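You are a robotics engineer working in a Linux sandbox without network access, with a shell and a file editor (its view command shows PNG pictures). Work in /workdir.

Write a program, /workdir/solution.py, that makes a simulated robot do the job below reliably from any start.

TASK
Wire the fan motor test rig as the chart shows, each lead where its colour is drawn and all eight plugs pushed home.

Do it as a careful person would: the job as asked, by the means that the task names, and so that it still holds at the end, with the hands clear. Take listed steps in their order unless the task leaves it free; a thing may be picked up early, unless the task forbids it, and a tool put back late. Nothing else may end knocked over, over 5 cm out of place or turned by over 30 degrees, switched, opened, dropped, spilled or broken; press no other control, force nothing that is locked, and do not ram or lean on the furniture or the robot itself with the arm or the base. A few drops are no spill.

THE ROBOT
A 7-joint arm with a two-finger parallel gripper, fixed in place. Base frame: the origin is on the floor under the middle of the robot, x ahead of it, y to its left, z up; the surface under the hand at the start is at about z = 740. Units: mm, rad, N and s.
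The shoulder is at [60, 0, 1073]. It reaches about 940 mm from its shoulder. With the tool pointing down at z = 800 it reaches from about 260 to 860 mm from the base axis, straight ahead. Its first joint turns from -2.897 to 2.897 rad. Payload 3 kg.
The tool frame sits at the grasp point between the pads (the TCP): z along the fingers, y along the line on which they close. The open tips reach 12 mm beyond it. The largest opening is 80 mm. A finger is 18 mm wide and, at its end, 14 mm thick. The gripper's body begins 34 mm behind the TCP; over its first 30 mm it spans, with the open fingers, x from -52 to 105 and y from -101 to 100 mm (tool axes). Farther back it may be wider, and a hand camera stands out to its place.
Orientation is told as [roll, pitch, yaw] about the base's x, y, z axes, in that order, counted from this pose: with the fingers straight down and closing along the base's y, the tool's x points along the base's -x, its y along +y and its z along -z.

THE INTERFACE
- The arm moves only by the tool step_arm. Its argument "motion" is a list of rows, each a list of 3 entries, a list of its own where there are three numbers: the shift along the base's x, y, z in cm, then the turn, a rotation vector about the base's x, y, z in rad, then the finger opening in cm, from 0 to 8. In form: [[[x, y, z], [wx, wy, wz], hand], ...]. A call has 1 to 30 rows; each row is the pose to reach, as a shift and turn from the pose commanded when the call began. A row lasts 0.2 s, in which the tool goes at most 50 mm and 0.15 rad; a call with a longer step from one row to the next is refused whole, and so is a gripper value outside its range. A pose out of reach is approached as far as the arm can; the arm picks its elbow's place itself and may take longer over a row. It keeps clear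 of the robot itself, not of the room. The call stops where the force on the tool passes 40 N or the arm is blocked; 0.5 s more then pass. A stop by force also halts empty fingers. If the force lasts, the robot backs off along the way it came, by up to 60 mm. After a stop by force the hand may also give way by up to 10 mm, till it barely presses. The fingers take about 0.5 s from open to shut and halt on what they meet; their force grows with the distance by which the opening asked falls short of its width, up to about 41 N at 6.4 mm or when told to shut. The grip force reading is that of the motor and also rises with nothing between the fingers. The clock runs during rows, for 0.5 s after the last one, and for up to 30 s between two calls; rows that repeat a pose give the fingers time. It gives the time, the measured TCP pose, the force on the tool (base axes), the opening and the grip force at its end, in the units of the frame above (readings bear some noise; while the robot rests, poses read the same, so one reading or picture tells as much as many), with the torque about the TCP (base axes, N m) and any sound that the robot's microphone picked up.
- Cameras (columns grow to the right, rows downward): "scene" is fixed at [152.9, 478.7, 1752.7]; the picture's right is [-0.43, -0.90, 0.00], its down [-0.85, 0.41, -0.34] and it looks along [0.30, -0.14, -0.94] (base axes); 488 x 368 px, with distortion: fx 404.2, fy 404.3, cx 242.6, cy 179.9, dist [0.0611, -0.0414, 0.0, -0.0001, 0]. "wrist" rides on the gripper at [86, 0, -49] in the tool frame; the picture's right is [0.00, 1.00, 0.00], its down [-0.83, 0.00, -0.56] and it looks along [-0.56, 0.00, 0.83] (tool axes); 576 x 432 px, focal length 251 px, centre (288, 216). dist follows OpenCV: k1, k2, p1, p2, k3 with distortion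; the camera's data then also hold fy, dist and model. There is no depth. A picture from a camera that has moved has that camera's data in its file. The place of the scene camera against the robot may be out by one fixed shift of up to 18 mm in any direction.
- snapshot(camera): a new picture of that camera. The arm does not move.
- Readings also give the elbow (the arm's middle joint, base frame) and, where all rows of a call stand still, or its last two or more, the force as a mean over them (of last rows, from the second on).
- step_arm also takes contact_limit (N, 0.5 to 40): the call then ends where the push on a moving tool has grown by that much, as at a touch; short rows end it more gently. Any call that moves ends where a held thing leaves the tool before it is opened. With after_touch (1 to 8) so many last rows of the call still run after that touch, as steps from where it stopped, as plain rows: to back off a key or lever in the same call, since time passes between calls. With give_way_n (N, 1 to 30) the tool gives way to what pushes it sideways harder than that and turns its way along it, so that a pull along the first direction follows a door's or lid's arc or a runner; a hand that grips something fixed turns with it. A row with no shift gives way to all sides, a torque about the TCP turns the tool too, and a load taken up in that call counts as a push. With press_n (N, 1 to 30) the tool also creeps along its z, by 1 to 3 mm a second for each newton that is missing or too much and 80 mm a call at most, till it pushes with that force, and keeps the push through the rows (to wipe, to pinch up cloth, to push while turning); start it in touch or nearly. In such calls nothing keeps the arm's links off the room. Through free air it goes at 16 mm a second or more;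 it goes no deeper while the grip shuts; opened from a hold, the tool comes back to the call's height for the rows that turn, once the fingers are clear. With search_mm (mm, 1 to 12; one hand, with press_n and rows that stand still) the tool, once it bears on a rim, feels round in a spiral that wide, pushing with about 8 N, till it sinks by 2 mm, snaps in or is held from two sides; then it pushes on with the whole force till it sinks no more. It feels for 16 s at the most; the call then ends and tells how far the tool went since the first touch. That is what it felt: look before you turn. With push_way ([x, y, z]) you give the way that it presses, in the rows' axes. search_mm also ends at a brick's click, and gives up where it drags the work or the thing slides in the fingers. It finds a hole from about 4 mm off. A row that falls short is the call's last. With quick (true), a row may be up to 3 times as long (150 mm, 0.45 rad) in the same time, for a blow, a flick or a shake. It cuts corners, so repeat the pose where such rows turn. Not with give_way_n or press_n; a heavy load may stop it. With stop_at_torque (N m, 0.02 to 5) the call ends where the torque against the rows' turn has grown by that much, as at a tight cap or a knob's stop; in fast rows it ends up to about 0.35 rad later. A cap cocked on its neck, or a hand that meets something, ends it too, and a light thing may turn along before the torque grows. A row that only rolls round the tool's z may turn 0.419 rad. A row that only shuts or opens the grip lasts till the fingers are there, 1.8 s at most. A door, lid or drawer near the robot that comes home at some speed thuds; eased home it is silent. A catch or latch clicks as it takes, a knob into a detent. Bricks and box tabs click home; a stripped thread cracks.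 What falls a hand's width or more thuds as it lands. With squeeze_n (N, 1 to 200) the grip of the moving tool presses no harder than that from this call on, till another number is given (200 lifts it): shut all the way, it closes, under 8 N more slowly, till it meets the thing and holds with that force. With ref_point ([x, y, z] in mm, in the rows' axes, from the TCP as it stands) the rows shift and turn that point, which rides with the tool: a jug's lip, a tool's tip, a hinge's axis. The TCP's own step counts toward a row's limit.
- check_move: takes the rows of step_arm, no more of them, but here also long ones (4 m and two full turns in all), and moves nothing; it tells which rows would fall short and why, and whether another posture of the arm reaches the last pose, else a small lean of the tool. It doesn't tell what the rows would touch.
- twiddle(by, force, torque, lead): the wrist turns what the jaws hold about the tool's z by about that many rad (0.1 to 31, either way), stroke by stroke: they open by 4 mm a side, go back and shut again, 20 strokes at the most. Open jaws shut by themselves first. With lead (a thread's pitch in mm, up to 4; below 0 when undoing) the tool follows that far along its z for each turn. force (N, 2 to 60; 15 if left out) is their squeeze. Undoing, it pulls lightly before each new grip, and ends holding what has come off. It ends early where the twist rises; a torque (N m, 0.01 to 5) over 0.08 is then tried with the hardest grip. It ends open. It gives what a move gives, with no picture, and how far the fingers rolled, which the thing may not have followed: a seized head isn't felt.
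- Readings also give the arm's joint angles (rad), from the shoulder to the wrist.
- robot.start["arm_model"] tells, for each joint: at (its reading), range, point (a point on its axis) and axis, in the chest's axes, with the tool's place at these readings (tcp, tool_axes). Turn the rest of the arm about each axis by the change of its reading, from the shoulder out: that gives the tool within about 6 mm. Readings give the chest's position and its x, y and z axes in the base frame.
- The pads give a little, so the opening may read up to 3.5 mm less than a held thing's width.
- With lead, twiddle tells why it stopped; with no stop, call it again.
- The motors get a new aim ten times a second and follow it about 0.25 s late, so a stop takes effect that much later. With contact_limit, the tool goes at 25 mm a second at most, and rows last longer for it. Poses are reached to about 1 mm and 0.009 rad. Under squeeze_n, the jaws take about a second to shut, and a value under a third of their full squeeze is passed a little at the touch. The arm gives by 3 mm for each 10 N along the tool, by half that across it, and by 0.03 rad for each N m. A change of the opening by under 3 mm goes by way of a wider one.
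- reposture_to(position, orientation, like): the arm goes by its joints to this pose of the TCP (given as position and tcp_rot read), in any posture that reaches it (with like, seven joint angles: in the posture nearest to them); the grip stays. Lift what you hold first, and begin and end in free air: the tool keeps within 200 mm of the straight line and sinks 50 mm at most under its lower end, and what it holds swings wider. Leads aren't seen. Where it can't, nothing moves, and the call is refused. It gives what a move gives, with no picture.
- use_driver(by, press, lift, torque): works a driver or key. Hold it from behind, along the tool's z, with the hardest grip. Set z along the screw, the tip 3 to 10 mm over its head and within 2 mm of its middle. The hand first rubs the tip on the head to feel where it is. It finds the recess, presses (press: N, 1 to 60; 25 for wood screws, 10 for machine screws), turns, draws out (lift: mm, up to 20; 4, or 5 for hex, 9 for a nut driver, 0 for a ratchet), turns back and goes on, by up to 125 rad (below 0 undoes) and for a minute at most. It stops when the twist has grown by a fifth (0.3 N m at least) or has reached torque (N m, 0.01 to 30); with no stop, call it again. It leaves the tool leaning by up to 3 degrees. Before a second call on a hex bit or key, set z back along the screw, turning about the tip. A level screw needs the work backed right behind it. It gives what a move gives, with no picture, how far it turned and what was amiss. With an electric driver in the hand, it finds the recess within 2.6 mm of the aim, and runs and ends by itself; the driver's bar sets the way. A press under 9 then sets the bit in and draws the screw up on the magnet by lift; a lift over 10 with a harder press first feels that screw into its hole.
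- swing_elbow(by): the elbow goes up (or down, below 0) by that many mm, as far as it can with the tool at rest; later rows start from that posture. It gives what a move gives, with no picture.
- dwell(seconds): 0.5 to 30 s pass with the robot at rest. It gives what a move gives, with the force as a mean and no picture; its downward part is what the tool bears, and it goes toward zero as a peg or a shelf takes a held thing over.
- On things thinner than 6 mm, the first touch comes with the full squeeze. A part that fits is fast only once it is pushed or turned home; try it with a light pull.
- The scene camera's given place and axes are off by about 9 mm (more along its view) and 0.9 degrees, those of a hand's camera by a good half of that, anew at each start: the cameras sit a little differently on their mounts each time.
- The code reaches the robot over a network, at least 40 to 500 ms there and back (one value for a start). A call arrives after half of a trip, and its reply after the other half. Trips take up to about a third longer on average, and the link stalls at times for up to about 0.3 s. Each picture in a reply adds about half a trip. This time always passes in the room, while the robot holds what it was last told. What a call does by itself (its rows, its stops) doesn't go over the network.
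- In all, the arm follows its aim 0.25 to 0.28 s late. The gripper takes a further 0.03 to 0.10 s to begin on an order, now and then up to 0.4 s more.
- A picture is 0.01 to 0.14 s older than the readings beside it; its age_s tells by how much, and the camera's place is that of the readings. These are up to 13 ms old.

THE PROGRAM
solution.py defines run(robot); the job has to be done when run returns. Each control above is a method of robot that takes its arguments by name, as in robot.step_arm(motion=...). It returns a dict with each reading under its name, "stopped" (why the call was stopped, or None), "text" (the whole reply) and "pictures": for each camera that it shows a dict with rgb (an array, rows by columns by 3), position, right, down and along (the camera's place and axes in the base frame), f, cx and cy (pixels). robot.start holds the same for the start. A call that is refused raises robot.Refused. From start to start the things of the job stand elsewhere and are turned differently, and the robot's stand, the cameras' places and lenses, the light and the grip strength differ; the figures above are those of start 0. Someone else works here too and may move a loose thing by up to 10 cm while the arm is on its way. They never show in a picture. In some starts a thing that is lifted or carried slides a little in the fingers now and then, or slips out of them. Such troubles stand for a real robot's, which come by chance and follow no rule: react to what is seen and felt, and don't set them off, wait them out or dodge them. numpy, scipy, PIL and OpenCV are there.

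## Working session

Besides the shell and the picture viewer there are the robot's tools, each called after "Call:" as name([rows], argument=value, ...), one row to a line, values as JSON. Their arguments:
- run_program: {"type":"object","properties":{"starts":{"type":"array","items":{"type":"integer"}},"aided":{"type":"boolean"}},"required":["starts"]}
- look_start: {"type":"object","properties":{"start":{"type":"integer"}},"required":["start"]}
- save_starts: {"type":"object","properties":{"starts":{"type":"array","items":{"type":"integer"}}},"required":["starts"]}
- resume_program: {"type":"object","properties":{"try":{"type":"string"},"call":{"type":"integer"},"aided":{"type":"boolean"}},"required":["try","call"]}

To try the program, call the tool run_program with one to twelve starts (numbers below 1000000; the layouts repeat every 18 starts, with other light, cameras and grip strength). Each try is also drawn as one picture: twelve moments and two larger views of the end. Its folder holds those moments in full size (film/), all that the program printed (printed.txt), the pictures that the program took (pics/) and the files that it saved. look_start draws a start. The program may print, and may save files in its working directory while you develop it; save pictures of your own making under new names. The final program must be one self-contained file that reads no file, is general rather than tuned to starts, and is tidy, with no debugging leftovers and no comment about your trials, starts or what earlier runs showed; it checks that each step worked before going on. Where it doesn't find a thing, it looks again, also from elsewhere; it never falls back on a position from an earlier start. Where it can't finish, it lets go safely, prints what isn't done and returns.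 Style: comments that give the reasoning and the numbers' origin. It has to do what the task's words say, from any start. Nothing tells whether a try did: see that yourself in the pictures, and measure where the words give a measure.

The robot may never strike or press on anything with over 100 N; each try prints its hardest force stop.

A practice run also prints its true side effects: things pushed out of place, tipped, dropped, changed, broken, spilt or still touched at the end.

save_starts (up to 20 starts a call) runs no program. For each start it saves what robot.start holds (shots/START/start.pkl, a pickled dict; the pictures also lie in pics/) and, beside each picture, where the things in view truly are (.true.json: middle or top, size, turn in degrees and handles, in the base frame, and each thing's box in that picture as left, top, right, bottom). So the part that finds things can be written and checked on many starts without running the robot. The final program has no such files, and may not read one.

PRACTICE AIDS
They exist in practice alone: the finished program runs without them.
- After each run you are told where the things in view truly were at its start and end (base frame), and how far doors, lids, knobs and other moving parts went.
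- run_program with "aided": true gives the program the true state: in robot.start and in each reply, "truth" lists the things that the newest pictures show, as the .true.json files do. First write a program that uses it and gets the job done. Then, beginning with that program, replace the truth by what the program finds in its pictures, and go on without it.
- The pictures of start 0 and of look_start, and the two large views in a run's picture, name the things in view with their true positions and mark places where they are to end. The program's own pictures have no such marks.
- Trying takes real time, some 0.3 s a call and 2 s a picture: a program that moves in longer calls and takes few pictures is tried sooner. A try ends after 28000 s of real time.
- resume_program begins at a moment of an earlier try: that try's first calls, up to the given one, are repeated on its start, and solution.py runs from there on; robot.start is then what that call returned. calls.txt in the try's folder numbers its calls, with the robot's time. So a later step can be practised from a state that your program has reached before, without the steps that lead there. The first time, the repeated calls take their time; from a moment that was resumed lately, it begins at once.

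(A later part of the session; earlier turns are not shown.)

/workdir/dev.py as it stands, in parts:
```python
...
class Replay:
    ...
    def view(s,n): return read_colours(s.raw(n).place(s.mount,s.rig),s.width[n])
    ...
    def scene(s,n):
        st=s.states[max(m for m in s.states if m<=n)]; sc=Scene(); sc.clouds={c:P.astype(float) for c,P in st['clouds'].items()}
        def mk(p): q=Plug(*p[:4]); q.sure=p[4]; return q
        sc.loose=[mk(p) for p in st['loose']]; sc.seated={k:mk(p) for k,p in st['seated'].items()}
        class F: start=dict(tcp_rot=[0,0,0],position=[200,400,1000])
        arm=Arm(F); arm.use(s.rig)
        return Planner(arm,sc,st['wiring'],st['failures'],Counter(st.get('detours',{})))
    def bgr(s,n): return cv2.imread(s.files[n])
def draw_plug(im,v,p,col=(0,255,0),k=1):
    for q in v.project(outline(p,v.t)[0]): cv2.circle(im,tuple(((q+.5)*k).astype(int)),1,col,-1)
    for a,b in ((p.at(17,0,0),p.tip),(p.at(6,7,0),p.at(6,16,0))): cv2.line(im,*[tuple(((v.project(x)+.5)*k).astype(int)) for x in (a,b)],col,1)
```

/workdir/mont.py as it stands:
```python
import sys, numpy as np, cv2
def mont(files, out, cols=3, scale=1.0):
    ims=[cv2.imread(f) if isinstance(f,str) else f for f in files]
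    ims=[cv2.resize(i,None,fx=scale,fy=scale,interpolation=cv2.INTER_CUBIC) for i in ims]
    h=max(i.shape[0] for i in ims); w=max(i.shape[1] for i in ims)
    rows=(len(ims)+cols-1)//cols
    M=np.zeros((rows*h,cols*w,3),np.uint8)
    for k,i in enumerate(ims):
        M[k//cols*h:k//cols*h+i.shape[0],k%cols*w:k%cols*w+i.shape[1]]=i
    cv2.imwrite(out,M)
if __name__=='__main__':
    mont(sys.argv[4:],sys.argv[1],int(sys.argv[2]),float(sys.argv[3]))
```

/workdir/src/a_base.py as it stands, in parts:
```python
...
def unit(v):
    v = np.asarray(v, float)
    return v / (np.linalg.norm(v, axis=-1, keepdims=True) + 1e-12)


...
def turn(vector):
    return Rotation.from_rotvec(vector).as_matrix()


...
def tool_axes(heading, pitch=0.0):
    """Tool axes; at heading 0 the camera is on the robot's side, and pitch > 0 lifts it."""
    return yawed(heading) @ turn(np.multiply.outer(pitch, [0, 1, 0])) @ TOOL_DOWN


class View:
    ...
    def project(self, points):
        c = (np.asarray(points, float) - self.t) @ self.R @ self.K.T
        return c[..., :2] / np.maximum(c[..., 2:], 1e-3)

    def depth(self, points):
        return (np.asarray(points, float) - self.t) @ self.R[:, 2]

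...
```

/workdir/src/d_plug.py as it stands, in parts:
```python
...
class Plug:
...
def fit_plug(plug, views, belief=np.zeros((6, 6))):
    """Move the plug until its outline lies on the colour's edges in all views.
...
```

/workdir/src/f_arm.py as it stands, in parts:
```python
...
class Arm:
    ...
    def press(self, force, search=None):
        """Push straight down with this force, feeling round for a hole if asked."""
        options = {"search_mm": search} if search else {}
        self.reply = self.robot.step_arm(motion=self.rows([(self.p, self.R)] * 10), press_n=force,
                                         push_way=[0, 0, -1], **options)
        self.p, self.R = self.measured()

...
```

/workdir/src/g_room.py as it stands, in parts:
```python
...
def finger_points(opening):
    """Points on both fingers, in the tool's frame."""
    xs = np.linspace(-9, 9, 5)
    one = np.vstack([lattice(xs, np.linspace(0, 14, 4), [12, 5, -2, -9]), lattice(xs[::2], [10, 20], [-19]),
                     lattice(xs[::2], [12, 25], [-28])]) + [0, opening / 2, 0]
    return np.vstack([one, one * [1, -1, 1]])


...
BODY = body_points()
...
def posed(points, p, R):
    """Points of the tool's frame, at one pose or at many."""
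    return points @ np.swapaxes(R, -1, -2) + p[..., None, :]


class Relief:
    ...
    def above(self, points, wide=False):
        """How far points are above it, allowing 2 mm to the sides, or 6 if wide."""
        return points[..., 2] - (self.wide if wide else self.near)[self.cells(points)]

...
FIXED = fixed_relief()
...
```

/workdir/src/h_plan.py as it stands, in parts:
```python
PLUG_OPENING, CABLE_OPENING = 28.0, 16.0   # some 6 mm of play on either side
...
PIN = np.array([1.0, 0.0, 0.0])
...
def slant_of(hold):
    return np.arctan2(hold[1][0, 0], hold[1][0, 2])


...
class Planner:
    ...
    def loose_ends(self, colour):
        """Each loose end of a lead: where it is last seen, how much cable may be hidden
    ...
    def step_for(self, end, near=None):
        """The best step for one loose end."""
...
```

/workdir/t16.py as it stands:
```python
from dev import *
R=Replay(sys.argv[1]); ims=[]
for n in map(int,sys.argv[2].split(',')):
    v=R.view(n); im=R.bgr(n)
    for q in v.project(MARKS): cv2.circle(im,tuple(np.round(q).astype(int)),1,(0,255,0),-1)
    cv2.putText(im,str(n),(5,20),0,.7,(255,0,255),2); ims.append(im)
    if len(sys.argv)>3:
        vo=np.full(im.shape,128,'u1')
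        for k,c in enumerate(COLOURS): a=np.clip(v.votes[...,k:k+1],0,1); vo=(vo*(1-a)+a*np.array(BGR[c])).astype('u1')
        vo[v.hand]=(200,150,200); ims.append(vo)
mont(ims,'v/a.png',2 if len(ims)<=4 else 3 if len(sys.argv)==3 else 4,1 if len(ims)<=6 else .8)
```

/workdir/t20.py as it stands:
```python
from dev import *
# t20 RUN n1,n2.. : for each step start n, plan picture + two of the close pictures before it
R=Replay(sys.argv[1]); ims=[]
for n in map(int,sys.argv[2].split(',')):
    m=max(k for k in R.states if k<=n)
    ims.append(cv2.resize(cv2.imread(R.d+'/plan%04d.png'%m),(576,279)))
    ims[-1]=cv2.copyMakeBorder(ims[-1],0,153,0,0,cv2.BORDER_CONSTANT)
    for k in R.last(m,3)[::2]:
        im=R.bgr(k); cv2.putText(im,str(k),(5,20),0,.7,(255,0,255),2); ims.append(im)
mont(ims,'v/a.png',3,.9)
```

Call:
run_program(starts=[0,3,5,10,13,15], aided=true)

```text
start 0: the program ran to its end; ended at 652 s after 336 calls; force stops 0; side effects: none; picture: runs/017_start0/film.png
truly, at the start (base frame, mm): red test lead middle [305.0, 566.0, 760.0]; red plug middle [276.0, 709.0, 747.0], turned -123.0 degrees; red plug middle [395.0, 572.0, 747.0], turned -53.0 degrees; yellow test lead middle [353.0, 519.0, 755.0]; yellow plug middle [278.0, 662.0, 748.0], turned -51.0 degrees; yellow plug middle [446.0, 522.0, 747.0], turned 28.0 degrees; blue test lead middle [774.0, 255.0, 783.0]; blue plug middle [821.0, 161.0, 747.0], turned -85.0 degrees; blue plug middle [714.0, 253.0, 747.0], turned -134.0 degrees; black test lead middle [562.0, 412.0, 783.0]; black plug middle [612.0, 368.0, 747.0], turned 79.0 degrees; black plug middle [550.0, 442.0, 766.0], turned 144.0 degrees
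truly, at the end (base frame, mm): red test lead middle [439.0, 495.0, 791.0]; red plug middle [427.0, 611.0, 800.0], turned 5.0 degrees; red plug middle [506.0, 540.0, 800.0], turned 82.0 degrees; yellow test lead middle [352.0, 519.0, 755.0]; yellow plug middle [277.0, 662.0, 747.0], turned -57.0 degrees; yellow plug middle [446.0, 524.0, 747.0], turned 21.0 degrees; blue test lead middle [775.0, 254.0, 784.0]; blue plug middle [821.0, 161.0, 747.0], turned -86.0 degrees; blue plug middle [717.0, 250.0, 747.0], turned -131.0 degrees; black test lead middle [484.0, 474.0, 795.0]; black plug middle [467.0, 507.0, 757.0], turned -66.0 degrees; black plug middle [530.0, 511.0, 800.0], turned -128.0 degrees
Not done: cap
seated 3 Fred Cred Fbla Fred Fbla Cred Cbla | calls 336 sim 651 real 880

start 3: the program ran to its end; ended at 238 s after 128 calls; force stops 0; side effects: none; picture: runs/017_start3/film.png
truly, at the start (base frame, mm): red test lead middle [325.0, 463.0, 762.0]; red plug middle [476.0, 431.0, 747.0], turned 26.0 degrees; red plug middle [244.0, 557.0, 748.0], turned 167.0 degrees; yellow test lead middle [487.0, 358.0, 768.0]; yellow plug middle [546.0, 346.0, 773.0], turned 107.0 degrees; yellow plug middle [527.0, 371.0, 764.0], turned 113.0 degrees; blue test lead middle [718.0, 93.0, 747.0]; blue plug middle [780.0, 61.0, 748.0], turned 97.0 degrees; blue plug middle [800.0, 92.0, 749.0], turned 53.0 degrees; black test lead middle [662.0, 179.0, 761.0]; black plug middle [705.0, 67.0, 753.0], turned -131.0 degrees; black plug middle [593.0, 302.0, 747.0], turned -144.0 degrees
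truly, at the end (base frame, mm): red test lead middle [419.0, 436.0, 784.0]; red plug middle [477.0, 431.0, 747.0], turned 57.0 degrees; red plug middle [429.0, 541.0, 800.0], turned 32.0 degrees; yellow test lead middle [531.0, 400.0, 788.0]; yellow plug middle [616.0, 358.0, 800.0], turned 76.0 degrees; yellow plug middle [529.0, 370.0, 750.0], turned 91.0 degrees; blue test lead middle [718.0, 93.0, 747.0]; blue plug middle [780.0, 61.0, 748.0], turned 97.0 degrees; blue plug middle [800.0, 92.0, 749.0], turned 53.0 degrees; black test lead middle [662.0, 179.0, 761.0]; black plug middle [705.0, 67.0, 753.0], turned -131.0 degrees; black plug middle [593.0, 302.0, 747.0], turned -144.0 degrees; wiring chart middle [751.0, 550.0, 890.0], turned -44.0 degrees
.py", line 1798, in run
    try: _run(_Robot(robot))
         ~~~~^^^^^^^^^^^^^^^
  File "solution.py", line 1684, in run
    job.work()
    ~~~~~~~~^^
  File "solution.py", line 1666, in work
    done = getattr(self, step.kind)(step)
  File "solution.py", line 1747, in g
    if before: before(s,*a,**k)
               ~~~~~~^^^^^^^^^^
  File "solution.py", line 1757, in _b
    _say('STEP',_desc(step),_err(step.plug) if step.kind!='fetch' else ''); _draw(s,step); _LOG.append(('state',_N[0],_state(s))); _SUM.append('%s%s'%(step.kind[0].upper(),step.colour[:3]))
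                                                                            ~~~~~^^^^^^^^
  File "solution.py", line 1739, in _draw
    to=step.spot if step.kind=='fetch' else SOCKETS[step.socket]
                                                    ^^^^^^^^^^^
AttributeError: 'types.SimpleNamespace' object has no attribute 'socket'

seated 2 Cyel Cred | calls 128 sim 238 real 322

start 5: the program ran to its end; ended at 671 s after 336 calls; force stops 0; side effects: none; picture: runs/017_start5/film.png
truly, at the start (base frame, mm): red test lead middle [249.0, 591.0, 747.0]; red plug middle [226.0, 674.0, 747.0], turned 102.0 degrees; red plug middle [233.0, 714.0, 747.0], turned -67.0 degrees; yellow test lead middle [444.0, 574.0, 784.0]; yellow plug middle [347.0, 681.0, 747.0], turned -76.0 degrees; yellow plug middle [565.0, 442.0, 766.0], turned 117.0 degrees; blue test lead middle [613.0, 277.0, 759.0]; blue plug middle [680.0, 356.0, 750.0], turned -65.0 degrees; blue plug middle [699.0, 271.0, 752.0], turned -155.0 degrees; black test lead middle [819.0, 91.0, 776.0]; black plug middle [843.0, 155.0, 747.0], turned 170.0 degrees; black plug middle [788.0, 161.0, 747.0], turned -26.0 degrees
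truly, at the end (base frame, mm): red test lead middle [500.0, 485.0, 789.0]; red plug middle [504.0, 537.0, 800.0], turned 39.0 degrees; red plug middle [429.0, 612.0, 800.0], turned 32.0 degrees; yellow test lead middle [508.0, 560.0, 806.0]; yellow plug middle [391.0, 645.0, 800.0], turned -47.0 degrees; yellow plug middle [616.0, 430.0, 800.0], turned 75.0 degrees; blue test lead middle [613.0, 278.0, 759.0]; blue plug middle [680.0, 355.0, 750.0], turned -64.0 degrees; blue plug middle [699.0, 272.0, 752.0], turned -156.0 degrees; black test lead middle [819.0, 91.0, 776.0]; black plug middle [843.0, 155.0, 747.0], turned 170.0 degrees; black plug middle [788.0, 161.0, 747.0], turned -26.0 degrees; wiring chart middle [753.0, 672.0, 890.0], turned -42.0 degrees
Not done: cap
seated 4 Cyel!41 Cyel Cred Cred Fyel Cyel!262 Cyel | calls 336 sim 670 real 838

start 10: the program ran to its end; ended at 339 s after 182 calls; force stops 0; side effects: none; picture: runs/017_start10/film.png
truly, at the start (base frame, mm): red test lead middle [558.0, -47.0, 768.0]; red plug middle [542.0, -55.0, 771.0], turned 23.0 degrees; red plug middle [591.0, -184.0, 747.0], turned 61.0 degrees; yellow test lead middle [575.0, -251.0, 764.0]; yellow plug middle [585.0, -403.0, 747.0], turned -3.0 degrees; yellow plug middle [582.0, -128.0, 769.0], turned 82.0 degrees; blue test lead middle [496.0, -372.0, 755.0]; blue plug middle [588.0, -215.0, 766.0], turned 78.0 degrees; blue plug middle [502.0, -524.0, 747.0], turned 173.0 degrees; black test lead middle [525.0, -257.0, 763.0]; black plug middle [577.0, -336.0, 770.0], turned 74.0 degrees; black plug middle [548.0, -291.0, 770.0], turned -90.0 degrees
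truly, at the end (base frame, mm): red test lead middle [550.0, -29.0, 769.0]; red plug middle [638.0, 38.0, 800.0], turned 167.0 degrees; red plug middle [593.0, -179.0, 747.0], turned 51.0 degrees; yellow test lead middle [588.0, -272.0, 778.0]; yellow plug middle [585.0, -404.0, 747.0], turned 170.0 degrees; yellow plug middle [634.0, -225.0, 800.0], turned -138.0 degrees; blue test lead middle [497.0, -371.0, 755.0]; blue plug middle [586.0, -214.0, 750.0], turned 100.0 degrees; blue plug middle [502.0, -524.0, 747.0], turned 174.0 degrees; black test lead middle [586.0, -347.0, 782.0]; black plug middle [576.0, -337.0, 770.0], turned 72.0 degrees; black plug middle [641.0, -427.0, 800.0], turned 54.0 degrees
.py", line 1798, in run
    try: _run(_Robot(robot))
         ~~~~^^^^^^^^^^^^^^^
  File "solution.py", line 1684, in run
    job.work()
    ~~~~~~~~^^
  File "solution.py", line 1666, in work
    done = getattr(self, step.kind)(step)
  File "solution.py", line 1747, in g
    if before: before(s,*a,**k)
               ~~~~~~^^^^^^^^^^
  File "solution.py", line 1757, in _b
    _say('STEP',_desc(step),_err(step.plug) if step.kind!='fetch' else ''); _draw(s,step); _LOG.append(('state',_N[0],_state(s))); _SUM.append('%s%s'%(step.kind[0].upper(),step.colour[:3]))
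                                                                            ~~~~~^^^^^^^^
  File "solution.py", line 1739, in _draw
    to=step.spot if step.kind=='fetch' else SOCKETS[step.socket]
                                                    ^^^^^^^^^^^
AttributeError: 'types.SimpleNamespace' object has no attribute 'socket'

seated 2 Cyel Cbla Cred | calls 182 sim 338 real 465

start 13: the program ran to its end; ended at 670 s after 323 calls; force stops 1, the hardest at 40 N; side effects: none; picture: runs/017_start13/film.png
truly, at the start (base frame, mm): red test lead middle [344.0, 555.0, 754.0]; red plug middle [392.0, 665.0, 747.0], turned 87.0 degrees; red plug middle [450.0, 535.0, 766.0], turned -134.0 degrees; yellow test lead middle [430.0, 382.0, 755.0]; yellow plug middle [494.0, 484.0, 749.0], turned -131.0 degrees; yellow plug middle [515.0, 401.0, 770.0], turned -45.0 degrees; blue test lead middle [719.0, 126.0, 759.0]; blue plug middle [790.0, 114.0, 747.0], turned 139.0 degrees; blue plug middle [687.0, 285.0, 750.0], turned -131.0 degrees; black test lead middle [620.0, 284.0, 763.0]; black plug middle [591.0, 391.0, 754.0], turned 121.0 degrees; black plug middle [703.0, 321.0, 766.0], turned -94.0 degrees
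truly, at the end (base frame, mm): red test lead middle [393.0, 525.0, 762.0]; red plug middle [391.0, 663.0, 748.0], turned -70.0 degrees; red plug middle [532.0, 505.0, 800.0], turned -83.0 degrees; yellow test lead middle [477.0, 429.0, 767.0]; yellow plug middle [431.0, 533.0, 753.0], turned -135.0 degrees; yellow plug middle [643.0, 393.0, 800.0], turned -65.0 degrees; blue test lead middle [624.0, 135.0, 757.0]; blue plug middle [754.0, 127.0, 747.0], turned 101.0 degrees; blue plug middle [518.0, 274.0, 751.0], turned -105.0 degrees; black test lead middle [620.0, 280.0, 762.0]; black plug middle [590.0, 391.0, 752.0], turned 137.0 degrees; black plug middle [701.0, 319.0, 765.0], turned -93.0 degrees; wiring chart middle [735.0, 674.0, 890.0], turned -51.0 degrees
Not done: cap
seated 2 Cyel Cred Fyel Cyel!193 Fblu Fbla!266 Fred!305 | calls 323 sim 669 real 873

start 15: the program ran to its end; ended at 659 s after 353 calls; force stops 0; side effects: none; picture: runs/017_start15/film.png
truly, at the start (base frame, mm): red test lead middle [371.0, 555.0, 760.0]; red plug middle [319.0, 719.0, 747.0], turned -71.0 degrees; red plug middle [530.0, 443.0, 748.0], turned -166.0 degrees; yellow test lead middle [336.0, 524.0, 750.0]; yellow plug middle [189.0, 674.0, 747.0], turned 145.0 degrees; yellow plug middle [465.0, 496.0, 768.0], turned 56.0 degrees; blue test lead middle [651.0, 52.0, 753.0]; blue plug middle [654.0, 82.0, 747.0], turned -164.0 degrees; blue plug middle [698.0, 156.0, 747.0], turned 132.0 degrees; black test lead middle [445.0, 285.0, 745.0]; black plug middle [440.0, 387.0, 747.0], turned 92.0 degrees; black plug middle [493.0, 381.0, 747.0], turned 11.0 degrees
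truly, at the end (base frame, mm): red test lead middle [371.0, 555.0, 760.0]; red plug middle [319.0, 719.0, 747.0], turned -71.0 degrees; red plug middle [530.0, 443.0, 748.0], turned -165.0 degrees; yellow test lead middle [224.0, 601.0, 757.0]; yellow plug middle [170.0, 707.0, 747.0], turned 64.0 degrees; yellow plug middle [358.0, 679.0, 800.0], turned -10.0 degrees; blue test lead middle [643.0, 325.0, 789.0]; blue plug middle [686.0, 358.0, 800.0], turned 63.0 degrees; blue plug middle [609.0, 429.0, 800.0], turned -4.0 degrees; black test lead middle [463.0, 434.0, 764.0]; black plug middle [501.0, 540.0, 800.0], turned 26.0 degrees; black plug middle [370.0, 462.0, 747.0], turned -53.0 degrees
Not done: cap
seated 4 Cyel Cyel!90 Cblu Cblu Fbla Cbla Cyel!328 | calls 353 sim 658 real 815
```

```bash
cd /workdir; sed -i "s/to=step.spot if step.kind=='fetch' else SOCKETS\[step.socket\]/to=step.spot if step.kind=='fetch' else SOCKETS[step.socket] if step.kind=='connect' else step.p/" src/z_debug.py; python lg.py 017 connect | sed 's/connect //; s/ err/ e/; s/ sock/ k/' | cut -c1-520
```

```text
0 69 OK | red c1.8 at[-151 328 7] h109 t13 a-76 q0.7 s1.9 k1 e[-1.7 0.9 0] dt0; w12.9; held T w 12.9 [3 1 0] dt0 > [3 1 0] dt1 ; seat h168 c1.0; held T w 12.9 [2 -1 1] dt0 > [1 -1 0] dt0 ; X[0,0,1]; P z79.5 snap [0.1,-0.1,-5.7] : it sank and bears again,or is ; IN
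0 241 OK | red c2.3 at[-147 313 9] h127 t42 a55 q0.5 s1.9 k2 e[-1.3 1.4 0.5] dt0; w13.2; held T w 13.2 [-2 0 1] dt1 > [-2 0 1] dt1 ; seat h36 c2.6; held T w 13.2 [0 -1 2] dt-1 > [-1 -1 2] dt-1 ; X[0,0,1]; P z82.7 snap [0.1,-1.9,-17.1] : it sank and bears again,or is ; IN
0 287 OK | black c1.6 at[-68 268 31] h117 t49 a30 q0.5 s1.5 k3 e[-2.4 0.8 -1.5] dt-5; w13.1; held T w 13.1 [-3 3 -1] dt-5 > [-2 3 -1] dt-5 ; seat h96 c1.1; held T w 13.1 [-1 3 -1] dt-5 > [-1 3 -1] dt-5 ; X[0,0,0]; P z88.9  [-2.6,2.4,-12.1] : it sank and bears again,or is ; P z83.2 snap  ; short [-0.6 53.4 120.2] wanted [1.3 52.6 135] [0.2 0.9 0.7 1.5 0 1 -1.8]; IN
10 34 OK | yellow c0.5 at[-59 48 40] h-9 t4 a0 q0.5 s2.3 k4 e[-0.4 -0.8 1.5] dt0; w13.5; held T w 13.5 [-1 0 2] dt0 > [0 -1 2] dt0 ; seat h131 c0.9; held T w 13.5 [1 -2 -1] dt0 > [0 -1 -1] dt0 ; X[0,0,0]; P z81.8 snap [-0.1,-0.1,-6.1] : it sank and bears again,or is ; IN
10 81 OK | black c1.3 at[-85 -116 38] h-85 t3 a0 q0.4 s1.1 k7 e[9.3 -0.5 -0.7] dt3; w13.4; held T w 13.3 [2 9 2] dt0 > [1 9 3] dt0 ; seat h54 c0.8; held T w 13.3 [2 9 0] dt0 > [2 9 0] dt0 ; X[0,1,0]; P z80.6 snap [0.3,0.4,-16.4] : it sank and bears again,or is ; IN
10 131 OK | red c3.1 at[-102 126 31] h-16 t16 a-68 q0.5 s1.0 k1 e[-0.6 -1.4 0.1] dt0; w13.6; held T w 13.6 [1 1 1] dt0 > [1 1 1] dt2 ; seat h168 c3.3; held T w 13.6 [2 -2 -1] dt-1 > [1 -2 1] dt3 ; X[0,-1,0]; P z84.2  [0.6,-0.9,-14.7] : it sank and bears again,or is ; P z80.4 snap  ; short [-3.8 211.9 125.1] wanted [-4.1 210.3 135] [0.3 0.4 -0.2 2.4 -2.7 0.7 -0.2]; IN
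13 34 OK | yellow c-1.0 at[-85 44 40] h0 t0 a0 q0.7 s2.7 k4 e[-1.7 -0.6 0.9] dt0; w13.8; held T w 13.8 [0 2 0] dt0 > [-1 2 0] dt0 ; seat h0 c0.0; held T w 13.8 [-1 2 0] dt0 > [-1 2 0] dt0 ; X[0,0,1]; P z77.4 snap [-2.7,1.1,-17.5] : it sank and bears again,or is ; IN
13 80 OK | red c-0.4 at[-40 181 36] h1 t6 a0 q0.7 s2.3 k2 e[-2.1 0.2 1.1] dt2; w13.5; held T w 13.4 [-1 1 -2] dt2 > [0 1 -3] dt2 ; seat h54 c0.4; held T w 13.4 [0 1 -3] dt-3 > [-1 1 -3] dt-3 ; X[-1,-1,1]; P z83.4 snap [0.3,-2.0,-17.4] : it sank and bears again,or is ; IN
13 161 FAIL | yellow c2.2 at[-196 -152 7] h170 t14 a-76 q0.6 s0.9 k0 e[-1.3 0.1 0.5] dt0; w13.4; held T w 13.4 [-2 0 -1] dt0 > [-1 -4 -1] dt-12 ; seat h168 c0.1; held T w 13.4 [-2 -3 0] dt-11 > [-2 -4 0] dt-10 ; X[0,0,0]; P z97.1  [-4.5,-2.2,-8.4] ; X[-2,0,0]; P z68.5  [6.5,-1.5,-29.2] : it sank and bears again,or is ; P z68.4   ; short [-0.2 249.8 120.1] wanted [-0.5 250.7 135] [0.9 0.7 0.2 1.8 -2.3 0.6 -0.7]; X[0,0,1]; P z64   ; stop: stopped in row 2: the force on the tool passed its limit at 40 N (the F [-0.3,-
15 34 OK | yellow c-0.3 at[-57 51 38] h4 t16 a0 q0.7 s2.1 k0 e[-2.1 -0.9 1.1] dt1; w13.4; held T w 13.4 [-1 0 1] dt1 > [0 0 2] dt1 ; seat h-54 c0.4; held T w 13.4 [0 1 1] dt0 > [-1 1 1] dt0 ; X[-1,0,0]; P z84.4 snap [0.4,-0.1,-6.5] : it sank and bears again,or is ; IN
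15 84 FAIL | yellow c3.3 at[-108 401 7] h126 t22 a-68 q0.7 s1.7 k4 e[-0.7 -0.2 0] dt0; X[0,0,0]; take F! w 28.7 off [-0.1 0.3 15.6]
15 123 OK | blue c2.1 at[-216 -369 9] h62 t31 a55 q0.7 s1.7 k6 e[-0.3 -0.5 1] dt-3; w13.1; held T w 13.1 [1 0 2] dt-3 > [1 0 2] dt-3 ; seat h17 c2.1; held T w 13.2 [-1 1 2] dt-2 > [-2 1 2] dt-2 ; X[0,-1,0]; P z88.5  [-0.9,-2.0,-12.5] : it sank and bears again,or is ; P z84.3 snap  ; short [-5.9 -204.7 120.3] wanted [-6.2 -205.5 135] [0.5 0.7 -0.1 1.8 1.9 0.6 -2.3]; IN
15 179 OK | blue c2.5 at[-122 -353 7] h4 t29 a-60 q0.7 s1.9 k5 e[-0.7 -0.5 0] dt0; w13.1; held T w 13.1 [-1 -1 1] dt1 > [-1 -1 0] dt0 ; seat h132 c1.2; held T w 13.1 [-1 1 -2] dt-1 > [-1 1 -2] dt-1 ; X[0,0,0]; P z82.8 snap [-0.3,0.5,-6.4] : it sank and bears again,or is ; IN
15 269 OK | black c1.9 at[-152 4 9] h81 t27 a-68 q0.5 s1.5 k3 e[-1 -0.6 2.3] dt5; X[0,0,1]; w13.3; held T w 13.3 [0 0 2] dt5 > [0 0 2] dt5 ; seat h162 c1.1; held T w 13.2 [-1 1 2] dt-3 > [-1 1 -2] dt5 ; X[0,0,0]; P z84.8 snap [1.2,-0.1,-18.2] : it sank and bears again,or is ; IN
15 323 FAIL | yellow c4.2 at[-108 401 7] h126 t22 a-68 q0.7 s1.7 k4 e[-0.6 -0.1 0] dt0; X[-1,0,0]; take F! w 27.8 off [0.3 1.4 14.9]
3 34 OK | yellow c1.6 at[-59 -12 43] h42 t28 a45 q0.5 s1.4 k4 e[-1.7 -0.1 1.1] dt1; w13.4; held T w 13.4 [0 0 5] dt1 > [1 0 4] dt1 ; seat h29 c1.9; held T w 13.4 [1 1 5] dt0 > [1 1 5] dt0 ; X[0,0,0]; P z81.1 snap [-1.2,-3.7,-17.9] : it sank and bears again,or is ; IN
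3 80 OK | red c1.6 at[-126 338 7] h31 t13 a-76 q0.7 s2.0 k1 e[-0.7 -0.9 -1] dt0; w12.9; held T w 12.9 [-2 0 0] dt0 > [-1 0 0] dt-1 ; seat h167 c1.3; held T w 12.8 [0 2 0] dt-1 > [0 2 0] dt0 ; X[0,1,0]; P z81.1 snap [-0.2,-0.2,-5.9] : it sank and bears again,or is ; IN
5 34 FAIL | yellow c0.9 at[-30 -10 37] h91 t17 a-15 q0.7 s2.8 k0 e[-0 1.5 3] dt0; X[-1,0,1]; take F! w 27.5 off [0.6 -2.1 7.9]
5 70 OK | yellow c2.5 at[-20 313 7] h-30 t21 a-68 q0.6 s1.7 k0 e[0.6 1.9 -0] dt0; w13.0; held T w 13.0 [-1 1 -2] dt0 > [-1 1 0] dt0 ; seat h131 c1.3; held T w 13.1 [0 0 1] dt0 > [0 0 0] dt3 ; X[0,0,2]; P z89.4  [3.8,-2.6,-12.0] : it sank and bears again,or is ; P z83.6 snap  ; short [-3.8 259.1 121.7] wanted [-3.7 259.6 135] [1.6 0.9 -0.3 1.6 -1.2 0.9 -0.9]; IN
5 121 OK | red c2.4 at[-57 416 7] h158 t13 a-76 q0.7 s1.5 k1 e[0.2 1.1 0] dt0; w13.1; held T w 13.1 [1 -2 0] dt0 > [1 -2 0] dt0 ; seat h167 c0.6; held T w 13.0 [0 -2 2] dt-1 > [0 -2 1] dt0 ; X[-1,0,1]; P z82.8 snap [-1.5,-0.2,-16.5] : it sank and bears again,or is ; IN
5 164 OK | red c2.3 at[-94 382 7] h195 t13 a-76 q0.6 s1.5 k2 e[-0 1 -0] dt0; w13.4; held T w 13.4 [-2 -1 1] dt0 > [-2 -1 1] dt0 ; seat h173 c2.5; held T w 13.3 [-1 -1 3] dt-1 > [-1 -1 0] dt1 ; X[0,0,1]; P z82.2 snap [-0.7,-0.4,-6.3] : it sank and bears again,or is ; IN
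5 251 FAIL | yellow c1.5 at[-179 22 11] h103 t31 a45 q0.7 s0.6 k4 e[0.3 1.7 0.1] dt3; X[0,1,1]; w0.1
5 290 OK | yellow c2.1 at[-161 5 14] h38 t10 a55 q0.7 s0.9 k4 e[-0.1 0.5 -0.6] dt-3; w13.3; held T w 13.3 [-1 -2 -2] dt-4 > [-1 -2 -2] dt-4 ; seat h30 c2.1; held T w 13.3 [0 -2 -2] dt-4 > [0 -2 -2] dt-4 ; X[-1,0,1]; P z86.2  [-1.0,1.7,-13.8] : it sank and bears again,or is ; P z82.4 snap  ; short [-5 -56.5 120.7] wanted [-6.1 -56.8 135] [0.3 0.6 0.3 1.9 1.8 0.5 -2.4]; IN
```

```bash
cd /workdir
grep -A3 "pressed" runs/017_start0/log.txt | tail -6 | cut -c1-200; grep -n "STEP\|rough\|fine\|->" runs/017_start10/log.txt | cut -c1-150; python t24.py 017 | grep 10; python t20.py 017_15 84; cp v/a.png v/b.png; python t20.py 017_5 34,251; python - <<'E'
import cv2,numpy as np
cv2.imwrite('v/a.png',np.vstack([cv2.imread('v/b.png'),cv2.imread('v/a.png')]))
E
```

```text
--
[306 614s]   pressed [ 0.3 53.7 88.9] [0.9, -0.3, -2.7] None [-2.6, 2.4, -12.1] : it sank and bears again, or is 
[307 617s]   pressed [ 1.3 52.6 83.2] [-5.9, -8.5, 27.5] snap None 
[309 620s]    short [ -0.6  53.4 120.2] wanted [  1.3  52.6 135. ] [ 0.2  0.9  0.7  1.5  0.   1.  -1.8]
[309 620s]   insert True
[309 620s]   -> True q [ 0.2  0.9  0.7  1.5  0.   1.  -1.8]
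1:[28 36s] rough connect yellow c0.9 at[-59  48  39] h-7 t3 a0 q0.66 s2.5 sock4
2:[34 66s] STEP connect yellow c0.5 at[-59  48  40] h-9 t4 a0 q0.57 s2.3 sock4 err[-0.4 -0.8  1.5] dt0
10:[55 106s]   -> True q [-0.3  0.5 -0.1  1.9  0.1  0.7 -2.8]
11:[75 132s] rough connect black c0.9 at[ -85 -116   39] h19 t5 a0 q0.47 s1.3 sock3
12:[81 150s] STEP connect black c1.3 at[ -85 -116   38] h-85 t3 a0 q0.48 s1.1 sock7 err[ 9.3 -0.5 -0.7] dt3
20:[103 195s]   -> True q [-0.8  0.8  0.2  1.5 -0.2  0.9 -1.5]
21:[125 224s] rough connect red c2.6 at[-103  126   32] h-15 t20 a-76 q0.51 s1.2 sock1
22:[131 240s] STEP connect red c3.1 at[-102  126   31] h-16 t16 a-68 q0.53 s1.0 sock1 err[-0.6 -1.4  0.1] dt0
32:[154 289s]   -> True q [ 0.3  0.4 -0.2  2.4 -2.7  0.7 -0.2]
33:[176 321s] rough lay_out blue c2.8 at[-133 -358    7] h-97 t0 a90 q0.65 s2.2
34:[182 338s] STEP lay_out blue c3.1 at[-132 -358    7] h-96 t0 a90 q0.68 s1.9 err[-1.2 -0.7  0. ] dt0
start10 red*60 0.63(z1.4 q0.68) | red -0.74 | yel -1.00 | yel*60 0.92(z0.7 q0.66) | blu -1.00 | blu -0.76 | bla -0.89 | bla*60 -0.11
```

View /workdir/v/a.png

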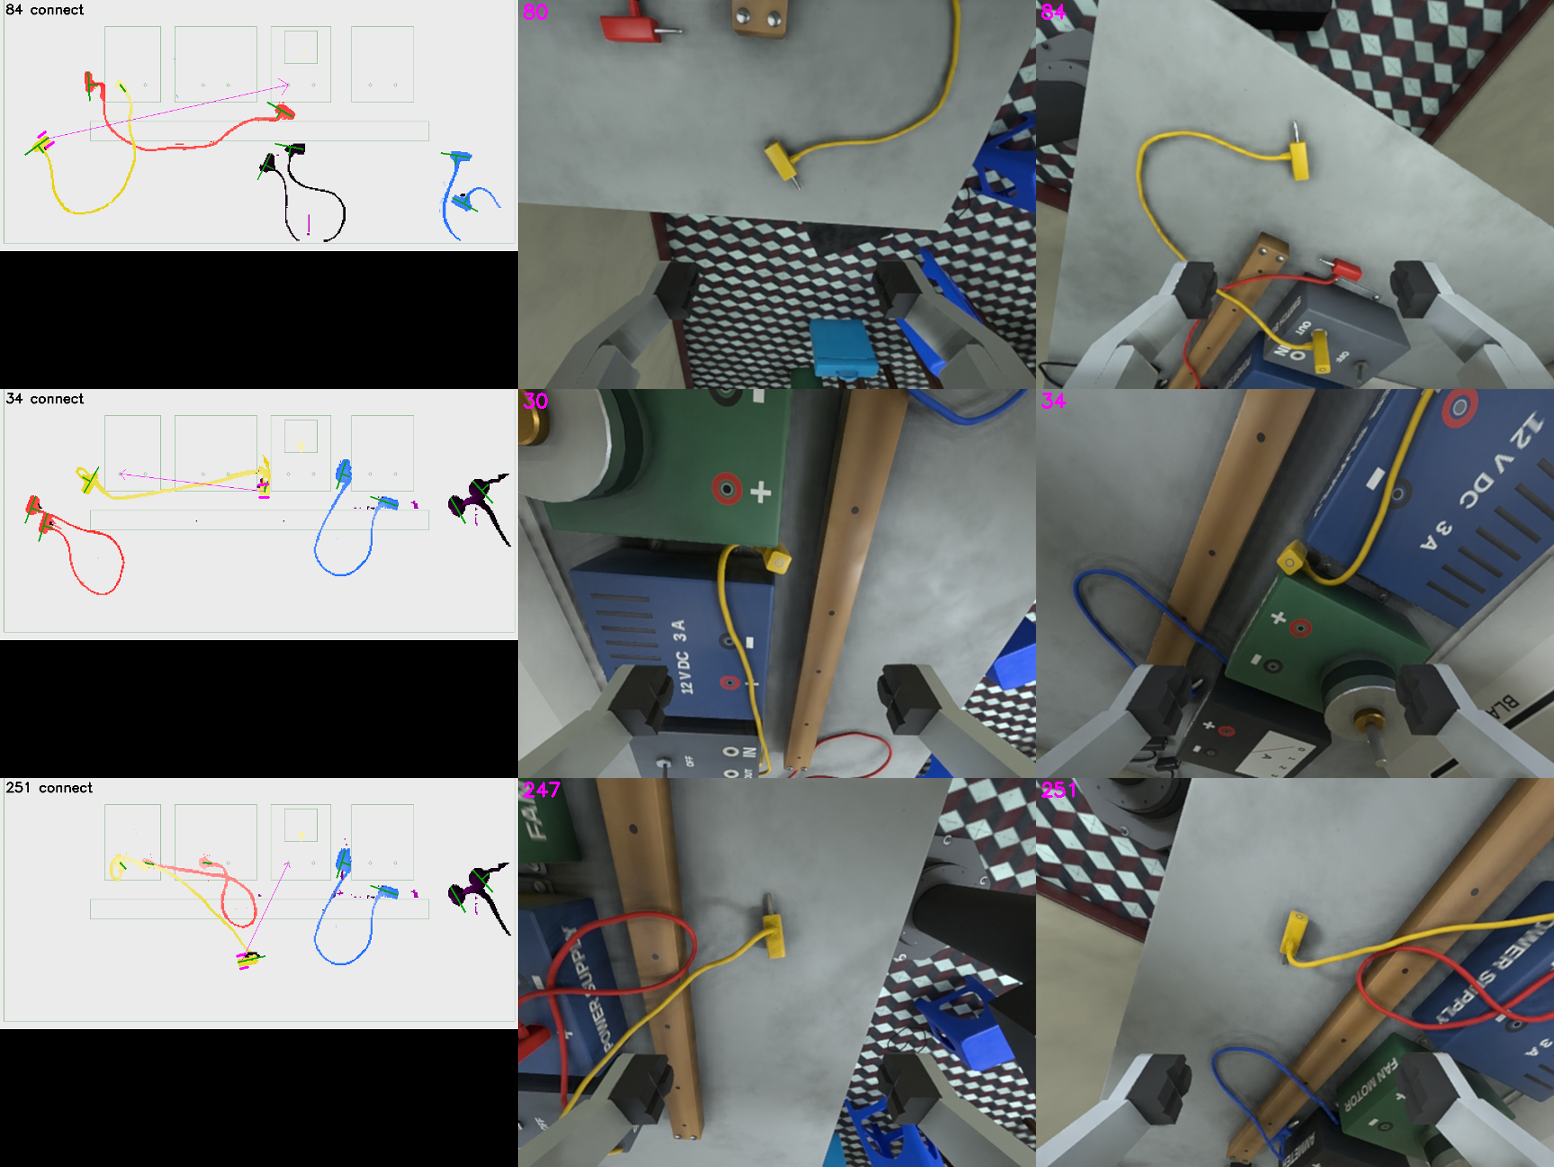

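```bash
cd /workdir; sed -n '/^\[84 /,/->/p' runs/017_start15/log.txt | cut -c1-220; sed -n 85,91p runs/017_start15/calls.txt; cat > t25.py <<'E'
from dev import *
# t25 RUN n : replan the step at n and list the hand's points nearest to things
R=Replay(sys.argv[1]); n=int(sys.argv[2]); pl=R.scene(n); pl.arm.p,pl.arm.R=np.array([-200,0,150.]),tool_axes(0)
at=np.array(eval(sys.argv[4])); e=min(pl.loose_ends(sys.argv[3]),key=lambda e:np.linalg.norm(e.at[:2]-at)); s=pl.step_for(e)
print(s.kind,s.cost,s.p,getattr(s,'hold',[0])[0])
P=posed(BODY,s.p,s.R); a=FIXED.above(P,True)
for k in np.argsort(a)[:5]: print(BODY[k],P[k],a[k])
k=min(m for m in R.files if m>n); v=R.view(k); im=R.bgr(k)
for q in v.project(posed(finger_points(PLUG_OPENING),s.p,s.R)): cv2.circle(im,tuple(np.round(q).astype(int)),1,(0,255,0),-1)
for q in v.project(P[(a<25)&(v.depth(P)>5)]): cv2.circle(im,tuple(np.round(q).astype(int)),2,(255,0,255),-1)
cv2.imwrite(sys.argv[5] if len(sys.argv)>5 else 'v/a.png',im)
E
python t25.py 017_15 84 yellow "(-108,401)" v/1.png;  python t25.py 017_5 34 yellow "(-30,-10)" v/2.png; python t25.py 017_5 251 yellow "(-179,22)" v/3.png; python -c "
import cv2,numpy as np
cv2.imwrite('v/a.png',np.hstack([cv2.imread('v/%d.png'%k) for k in (1,2,3)]))"; grep -n SOLIDS -A6 src/b_rig.py | head -24
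```

```text
[84 156s] STEP connect yellow c3.3 at[-108  401    7] h126 t22 a-68 q0.71 s1.7 sock4 err[-0.7 -0.2  0. ] dt0
[90 166s]    stop: CONTACT  F [-0.5, 0.2, 0.1] w 28.7
[90 169s]   take False w 28.7 off [-0.1  0.3 15.6]
[90 169s]   -> False q [ 0.7  1.2  0.8  1.3 -0.5  0.9 -1.5]
85 162.5 s step_arm
86 164.3 s step_arm
87 164.4 s check_move
88 166.4 s step_arm
89 166.5 s snapshot
90 168.8 s step_arm
91 170.0 s step_arm
connect 3.3201599484847226 [-99.64 389.26  15.8 ] [-14.    0.    8.8]
[ 70.  15. -48.] [-62.66 313.58  34.08] 12.082363479681241
[ 93. -15. -46.] [-26.3  314.76  23.61] 23.612044121543722
[ 93.  -5. -46.] [-34.36 308.84  23.61] 23.61204412165485
[ 93.   5. -46.] [-42.41 302.92  23.61] 23.61204412176598
[ 93.  15. -46.] [-50.47 297.    23.61] 23.61204412187711
connect 0.8537063876617663 [-32.71  -7.06  51.06] [-14.  -0.  -3.]
[-32.  -10.1 -34. ] [-28.56  33.12  76.56] 24.558239142525622
[-32.  -20.2 -34. ] [-18.6   33.64  78.13] 26.125704629190494
[-43.  -10.1 -40. ] [-29.63  45.28  79.37] 27.37040408981744
[-21.33 -10.1  -34.  ] [-28.47  22.83  79.37] 27.370504128242004
[-32.  -30.3 -34. ] [-8.63 34.15 79.69] 27.693170115855366
connect 1.5002150406756196 [-181.71   32.81   16.67] [-12.   3.  -0.]
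[ -53. -101.  -46.] [-99.45 123.48  28.39] 6.387767989401475
[ -43. -101.  -40.] [-96.75 112.14  28.46] 6.464314260592104
[-43.  -90.9 -40. ] [-106.58  109.8    28.46] 6.464314260592108
[ -32. -101.  -34.] [-93.86  99.96  29.06] 7.060973606290915
[-32.  -90.9 -34. ] [-103.68   97.62   29.06] 7.060973606290915
```

View /workdir/v/a.png

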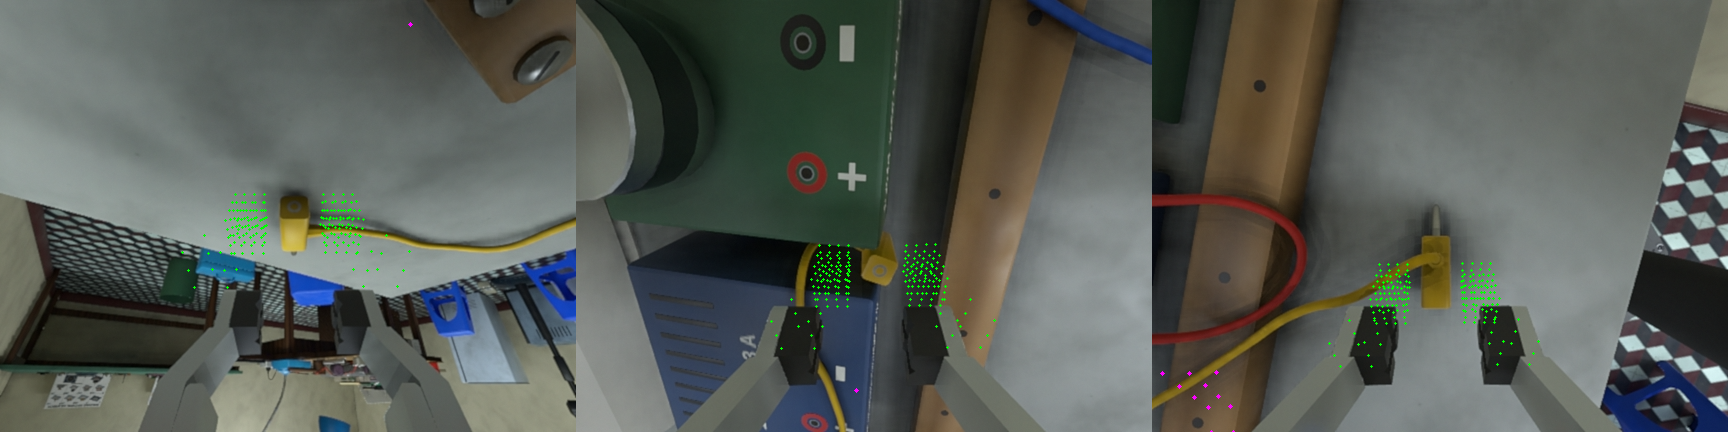

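```bash
cd /workdir; cat > t26.py <<'E'
from dev import *
# in-hand fit against simulated slides; prints tip errors across the pin
def fit_hold(colour,view,hold,free=True):
    R=view.tool_R@hold[1].T; centre=view.tool_p-R@hold[0]
    sight,pads=unit(centre-view.t),view.tool_R[:,1]; across=np.cross(pads,sight)
    axes=np.kron(np.eye(2),np.column_stack([across,pads,sight]))
    angle=1.0 if abs(sight@R[:,0])>.9 else .1
    belief=axes@np.diag(np.array([4,.3,.3,.1,angle,.1] if free else [1,.3,.3,.1,.1,.1])**-2.)@axes.T
    F=[fit_plug(Plug(colour,centre+s*across,turn(a*pads)@R),[view],belief) for s in ((0,-5,5) if free else (0,)) for a in ((0,-.2,.2) if free and angle==1 else (0,))]
    return max(F,key=lambda f:f.quality),Plug(colour,centre,R)
ims=[]
for d in sorted(glob.glob(f'/workdir/runs/{sys.argv[1]}_*')):
    R=Replay(d)
    for x in [x for x in R.L if x[0]=='held' and x[1] in R.files][::2]:
        _,n,colour,hold,w,T=x
        v=R.view(n); v.hand[:],v.floor[:]=False,0
        o=[]
        _,true=fit_hold(colour,v,hold,False)
        for sh,an in ((0,0),(5,0),(-5,0),(0,.2),(0,-.2)):
            pads=hold[1][:,1]; h=(hold[0]+sh*unit(np.cross(pads,PIN)),turn(an*pads)@hold[1]); 
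            h=(turn(an*pads)@(h[0]+10*PIN)-10*PIN,h[1])
            a,nom=fit_hold(colour,v,h,False); b,_=fit_hold(colour,v,h)
            e=lambda p:np.linalg.norm(np.cross(p.tip-true.tip,true.axis))
            o.append('%2d/%2d %2d>%2d'%(100*a.quality,100*b.quality,e(nom),e(b)))
            if (sh,an)==(0,0) and slant_of(hold)<-.9:
                im=cv2.resize(R.bgr(n),None,fx=2,fy=2); draw_plug(im,v,nom,k=2); draw_plug(im,v,b,(255,0,255),2); ims.append(im[440:700,470:690])
        if slant_of(hold)<-.9 or len(sys.argv)>2: print(d[-2:],n,colour[:3],'a%d'%np.degrees(slant_of(hold)),' | '.join(o))
mont(ims,'v/a.png',7,1)
E
python t26.py 017
```

```text
t0 80 red a-76 77/80  0> 0 | 73/76  4> 0 | 77/83  4> 0 | 56/59  8> 5 | 67/85  8>21
10 141 red a-68 86/93  0>10 | 41/92  4> 1 | 82/94  4>11 | 58/92  8> 1 | 93/96  8>14
13 172 yel a-76 47/55  0>10 | 46/53  4> 8 | 48/58  4>11 | 41/42  8> 3 | 61/80  8>17
15 189 blu a-59 81/85  0> 1 | 79/85  4> 1 | 81/86  4> 2 | 29/84  8> 1 | 84/85  8> 2
15 280 bla a-68 35/67  0>11 | 22/61  4>11 | 44/65  4> 9 | 37/67  8>10 | 68/77  8>16
t3 90 red a-76 73/74  0> 0 | 67/71  4> 0 | 77/77  4> 0 | 51/51  8> 4 | 61/83  8>21
t5 80 yel a-68 75/87  0>11 | 69/73  4> 7 | 78/86  4>11 | 59/74  8> 2 | 73/87  8>11
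t5 131 red a-76 74/75  0> 0 | 68/71  4> 0 | 76/75  4> 0 | 51/53  8> 8 | 58/81  8>20
t5 174 red a-76 64/66  0> 0 | 58/60  4> 0 | 70/73  4> 0 | 42/53  8> 4 | 62/80  8>20
```

View /workdir/v/a.png

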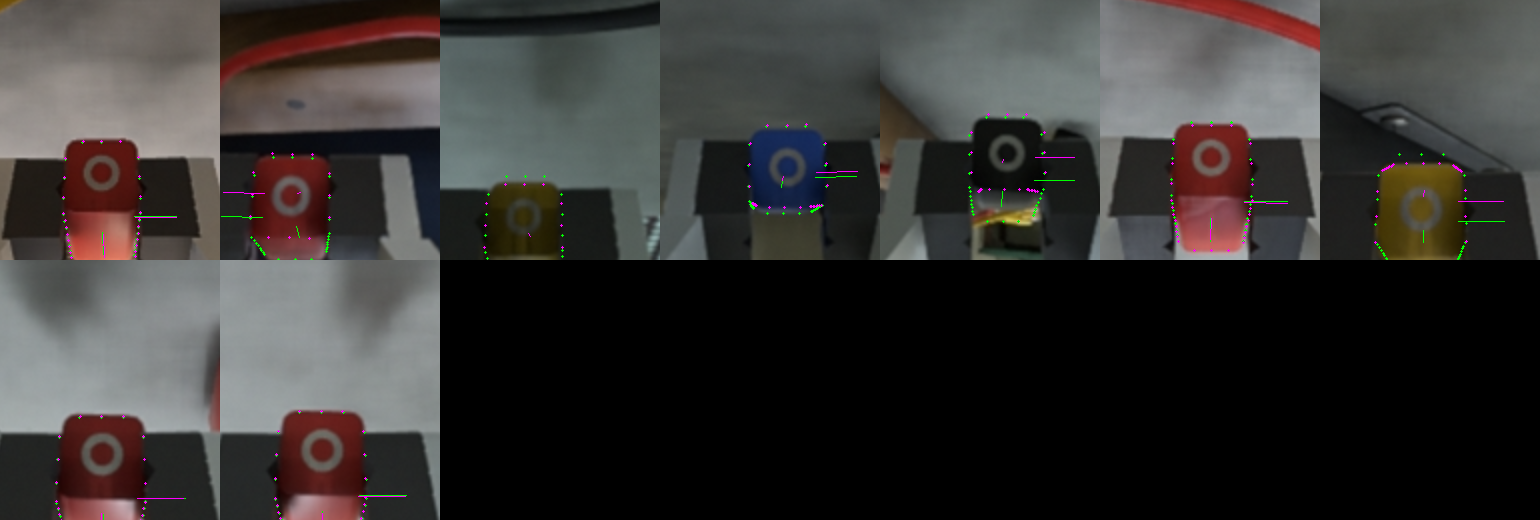

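```bash
cd /workdir; cat > t26.py <<'E'
from dev import *
def fit_hold(colour,view,hold):
    R=view.tool_R@hold[1].T; centre=view.tool_p-R@hold[0]
    sight,pads=unit(centre-view.t),view.tool_R[:,1]; across=np.cross(pads,sight)
    axes=np.kron(np.eye(2),np.column_stack([across,pads,sight]))
    belief=axes@np.diag(np.array([4,.3,.3,.1,.1,.1])**-2.)@axes.T
    F=[fit_plug(Plug(colour,centre+s*across,R),[view],belief) for s in (0,-6,6)]
    return [((f.centre-centre)@across,f.quality) for f in F]
for d in sorted(glob.glob(f'/workdir/runs/{sys.argv[1]}_*')):
    R=Replay(d); o=[]
    for x in [x for x in R.L if x[0]=='held' and x[1] in R.files]:
        _,n,colour,hold,w,T=x
        v=R.view(n); v.hand[:],v.floor[:]=False,0
        F=fit_hold(colour,v,hold); b=max(F,key=lambda f:f[1])
        o.append('%s%d:%.1f/%d'%(colour[:3],np.degrees(slant_of(hold)),F[0][0],100*F[0][1])+('>%.1f/%d'%(b[0],100*b[1]) if abs(b[0]-F[0][0])>1 else ''))
    print(d[-2:],' '.join(o))
E
python t26.py 017; python lg.py 017 fetch | cut -c1-260; python t16.py 017_10 162,164,170,172
```

```text
t0 red-76:-0.0/78 red-77:0.8/82 red55:-0.2/79 red54:-0.6/65 bla29:0.5/70 bla30:0.0/70
10 yel0:2.0/88 yel0:-0.6/70 bla0:-1.2/67 bla0:0.0/57 red-68:-0.0/86 red-70:0.4/66
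13 yel0:-0.2/87 yel0:-0.1/81 red0:1.6/92 red0:-0.3/77 yel-76:-1.6/48>7.8/50 yel-63:0.5/73
15 yel0:1.0/83 yel0:-0.3/76 blu55:0.2/63 blu54:-0.7/51 blu-59:0.8/81 blu-57:0.0/88 bla-68:2.2/42 bla-68:0.1/37
t3 yel45:0.7/59 yel45:0.3/40 red-76:-0.4/73 red-74:0.5/71
t5 yel-68:-1.1/75 yel-68:0.9/73 red-76:0.1/74 red-75:1.4/85 red-76:-0.1/64 red-76:0.7/68 yel55:-0.4/74 yel55:0.1/65
0 34 OK | fetch red c3.4 at[-105 348 28] h74 t0 hang79(hid0) end[-42 378 7] pz30.0 spot[-220.9 301.4] ; w2.8; set_down [-220.9 291.5 30] w 2.8
0 116 OK | fetch black c3.6 at[-64 -64 47] h7 t0 hang91(hid28) end[-16 -24 56] pz49.2 spot[-207.2 8.1] ; w2.1; set_down [-207.2 -13.5 30] w 2.0
0 161 OK | fetch red c5.5 at[-104 100 39] h20 t0 hang138(hid0) end[-47 193 7] pz41.3 spot[-185 289.6] ; w2.2; set_down [-185 220.9 30] w 2.2
0 198 OK | fetch black c5.6 at[-136 9 32] h-1 t0 hang57(hid0) end[-159 0 7] pz34.2 spot[-141 42.2] ; w2.6; set_down [-141 42.2 30] w 2.6
13 124 OK | fetch yellow c3.8 at[-136 107 23] h20 t0 hang98(hid0) end[-48 114 9] pz24.7 spot[-224.2 139.1] ; w3.2; set_down [-224.2 110.4 30] w 3.2
13 226 OK | fetch blue c3.3 at[-84 -212 30] h30 t0 hang67(hid0) end[-52 -163 7] pz34.9 spot[-206.3 -100.1] ; X[0,0,0]; w2.7; set_down [-206.3 -100.1 30] w 2.7
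13 261 FAIL | fetch black c3.8 at[-44 -148 28] h39 t0 hang33(hid22) end[-35 -141 28] pz34.9 spot[-179 -227] ; X[-2,0,2]; take F! w 15.3 off [-1.2 1.4 8.9]
13 293 FAIL | fetch red c3.9 at[-40 299 12] h153 t24 hang60(hid0) end[12 315 7] pz15.6 spot[-221.9 224.7] ; w3.2; X[-3,-2,3]; set_down [-37.3 303.4 57.9] w 3.2; X[-4,-2,1]
15 224 OK | fetch black c3.7 at[-182 -76 5] h61 t0 hang70(hid0) end[-121 -57 7] pz12.9 spot[-223.3 90.2] ; w2.4; set_down [-223.3 90 30] w 2.4
5 210 OK | fetch yellow c4.2 at[3 40 56] h66 t0 hang83(hid0) end[-43 1 12] pz64.9 spot[-135.9 56.9] ; w2.7; set_down [-135.9 70.8 30] w 2.7Traceback (most recent call last):
  File "/workdir/t16.py", line 4, in <module>
    v=R.view(n); im=R.bgr(n)
  File "/workdir/dev.py", line 32, in view
    def view(s,n): return read_colours(s.raw(n).place(s.mount,s.rig),s.width[n])
                                       ~~~~~^^^
  File "/workdir/dev.py", line 31, in raw
    j=json.load(open(s.files[n][:-3]+'json')); j['rgb']=cv2.imread(s.files[n])[...,::-1]; return View(j)
                     ~~~~~~~^^^
KeyError: 162
```

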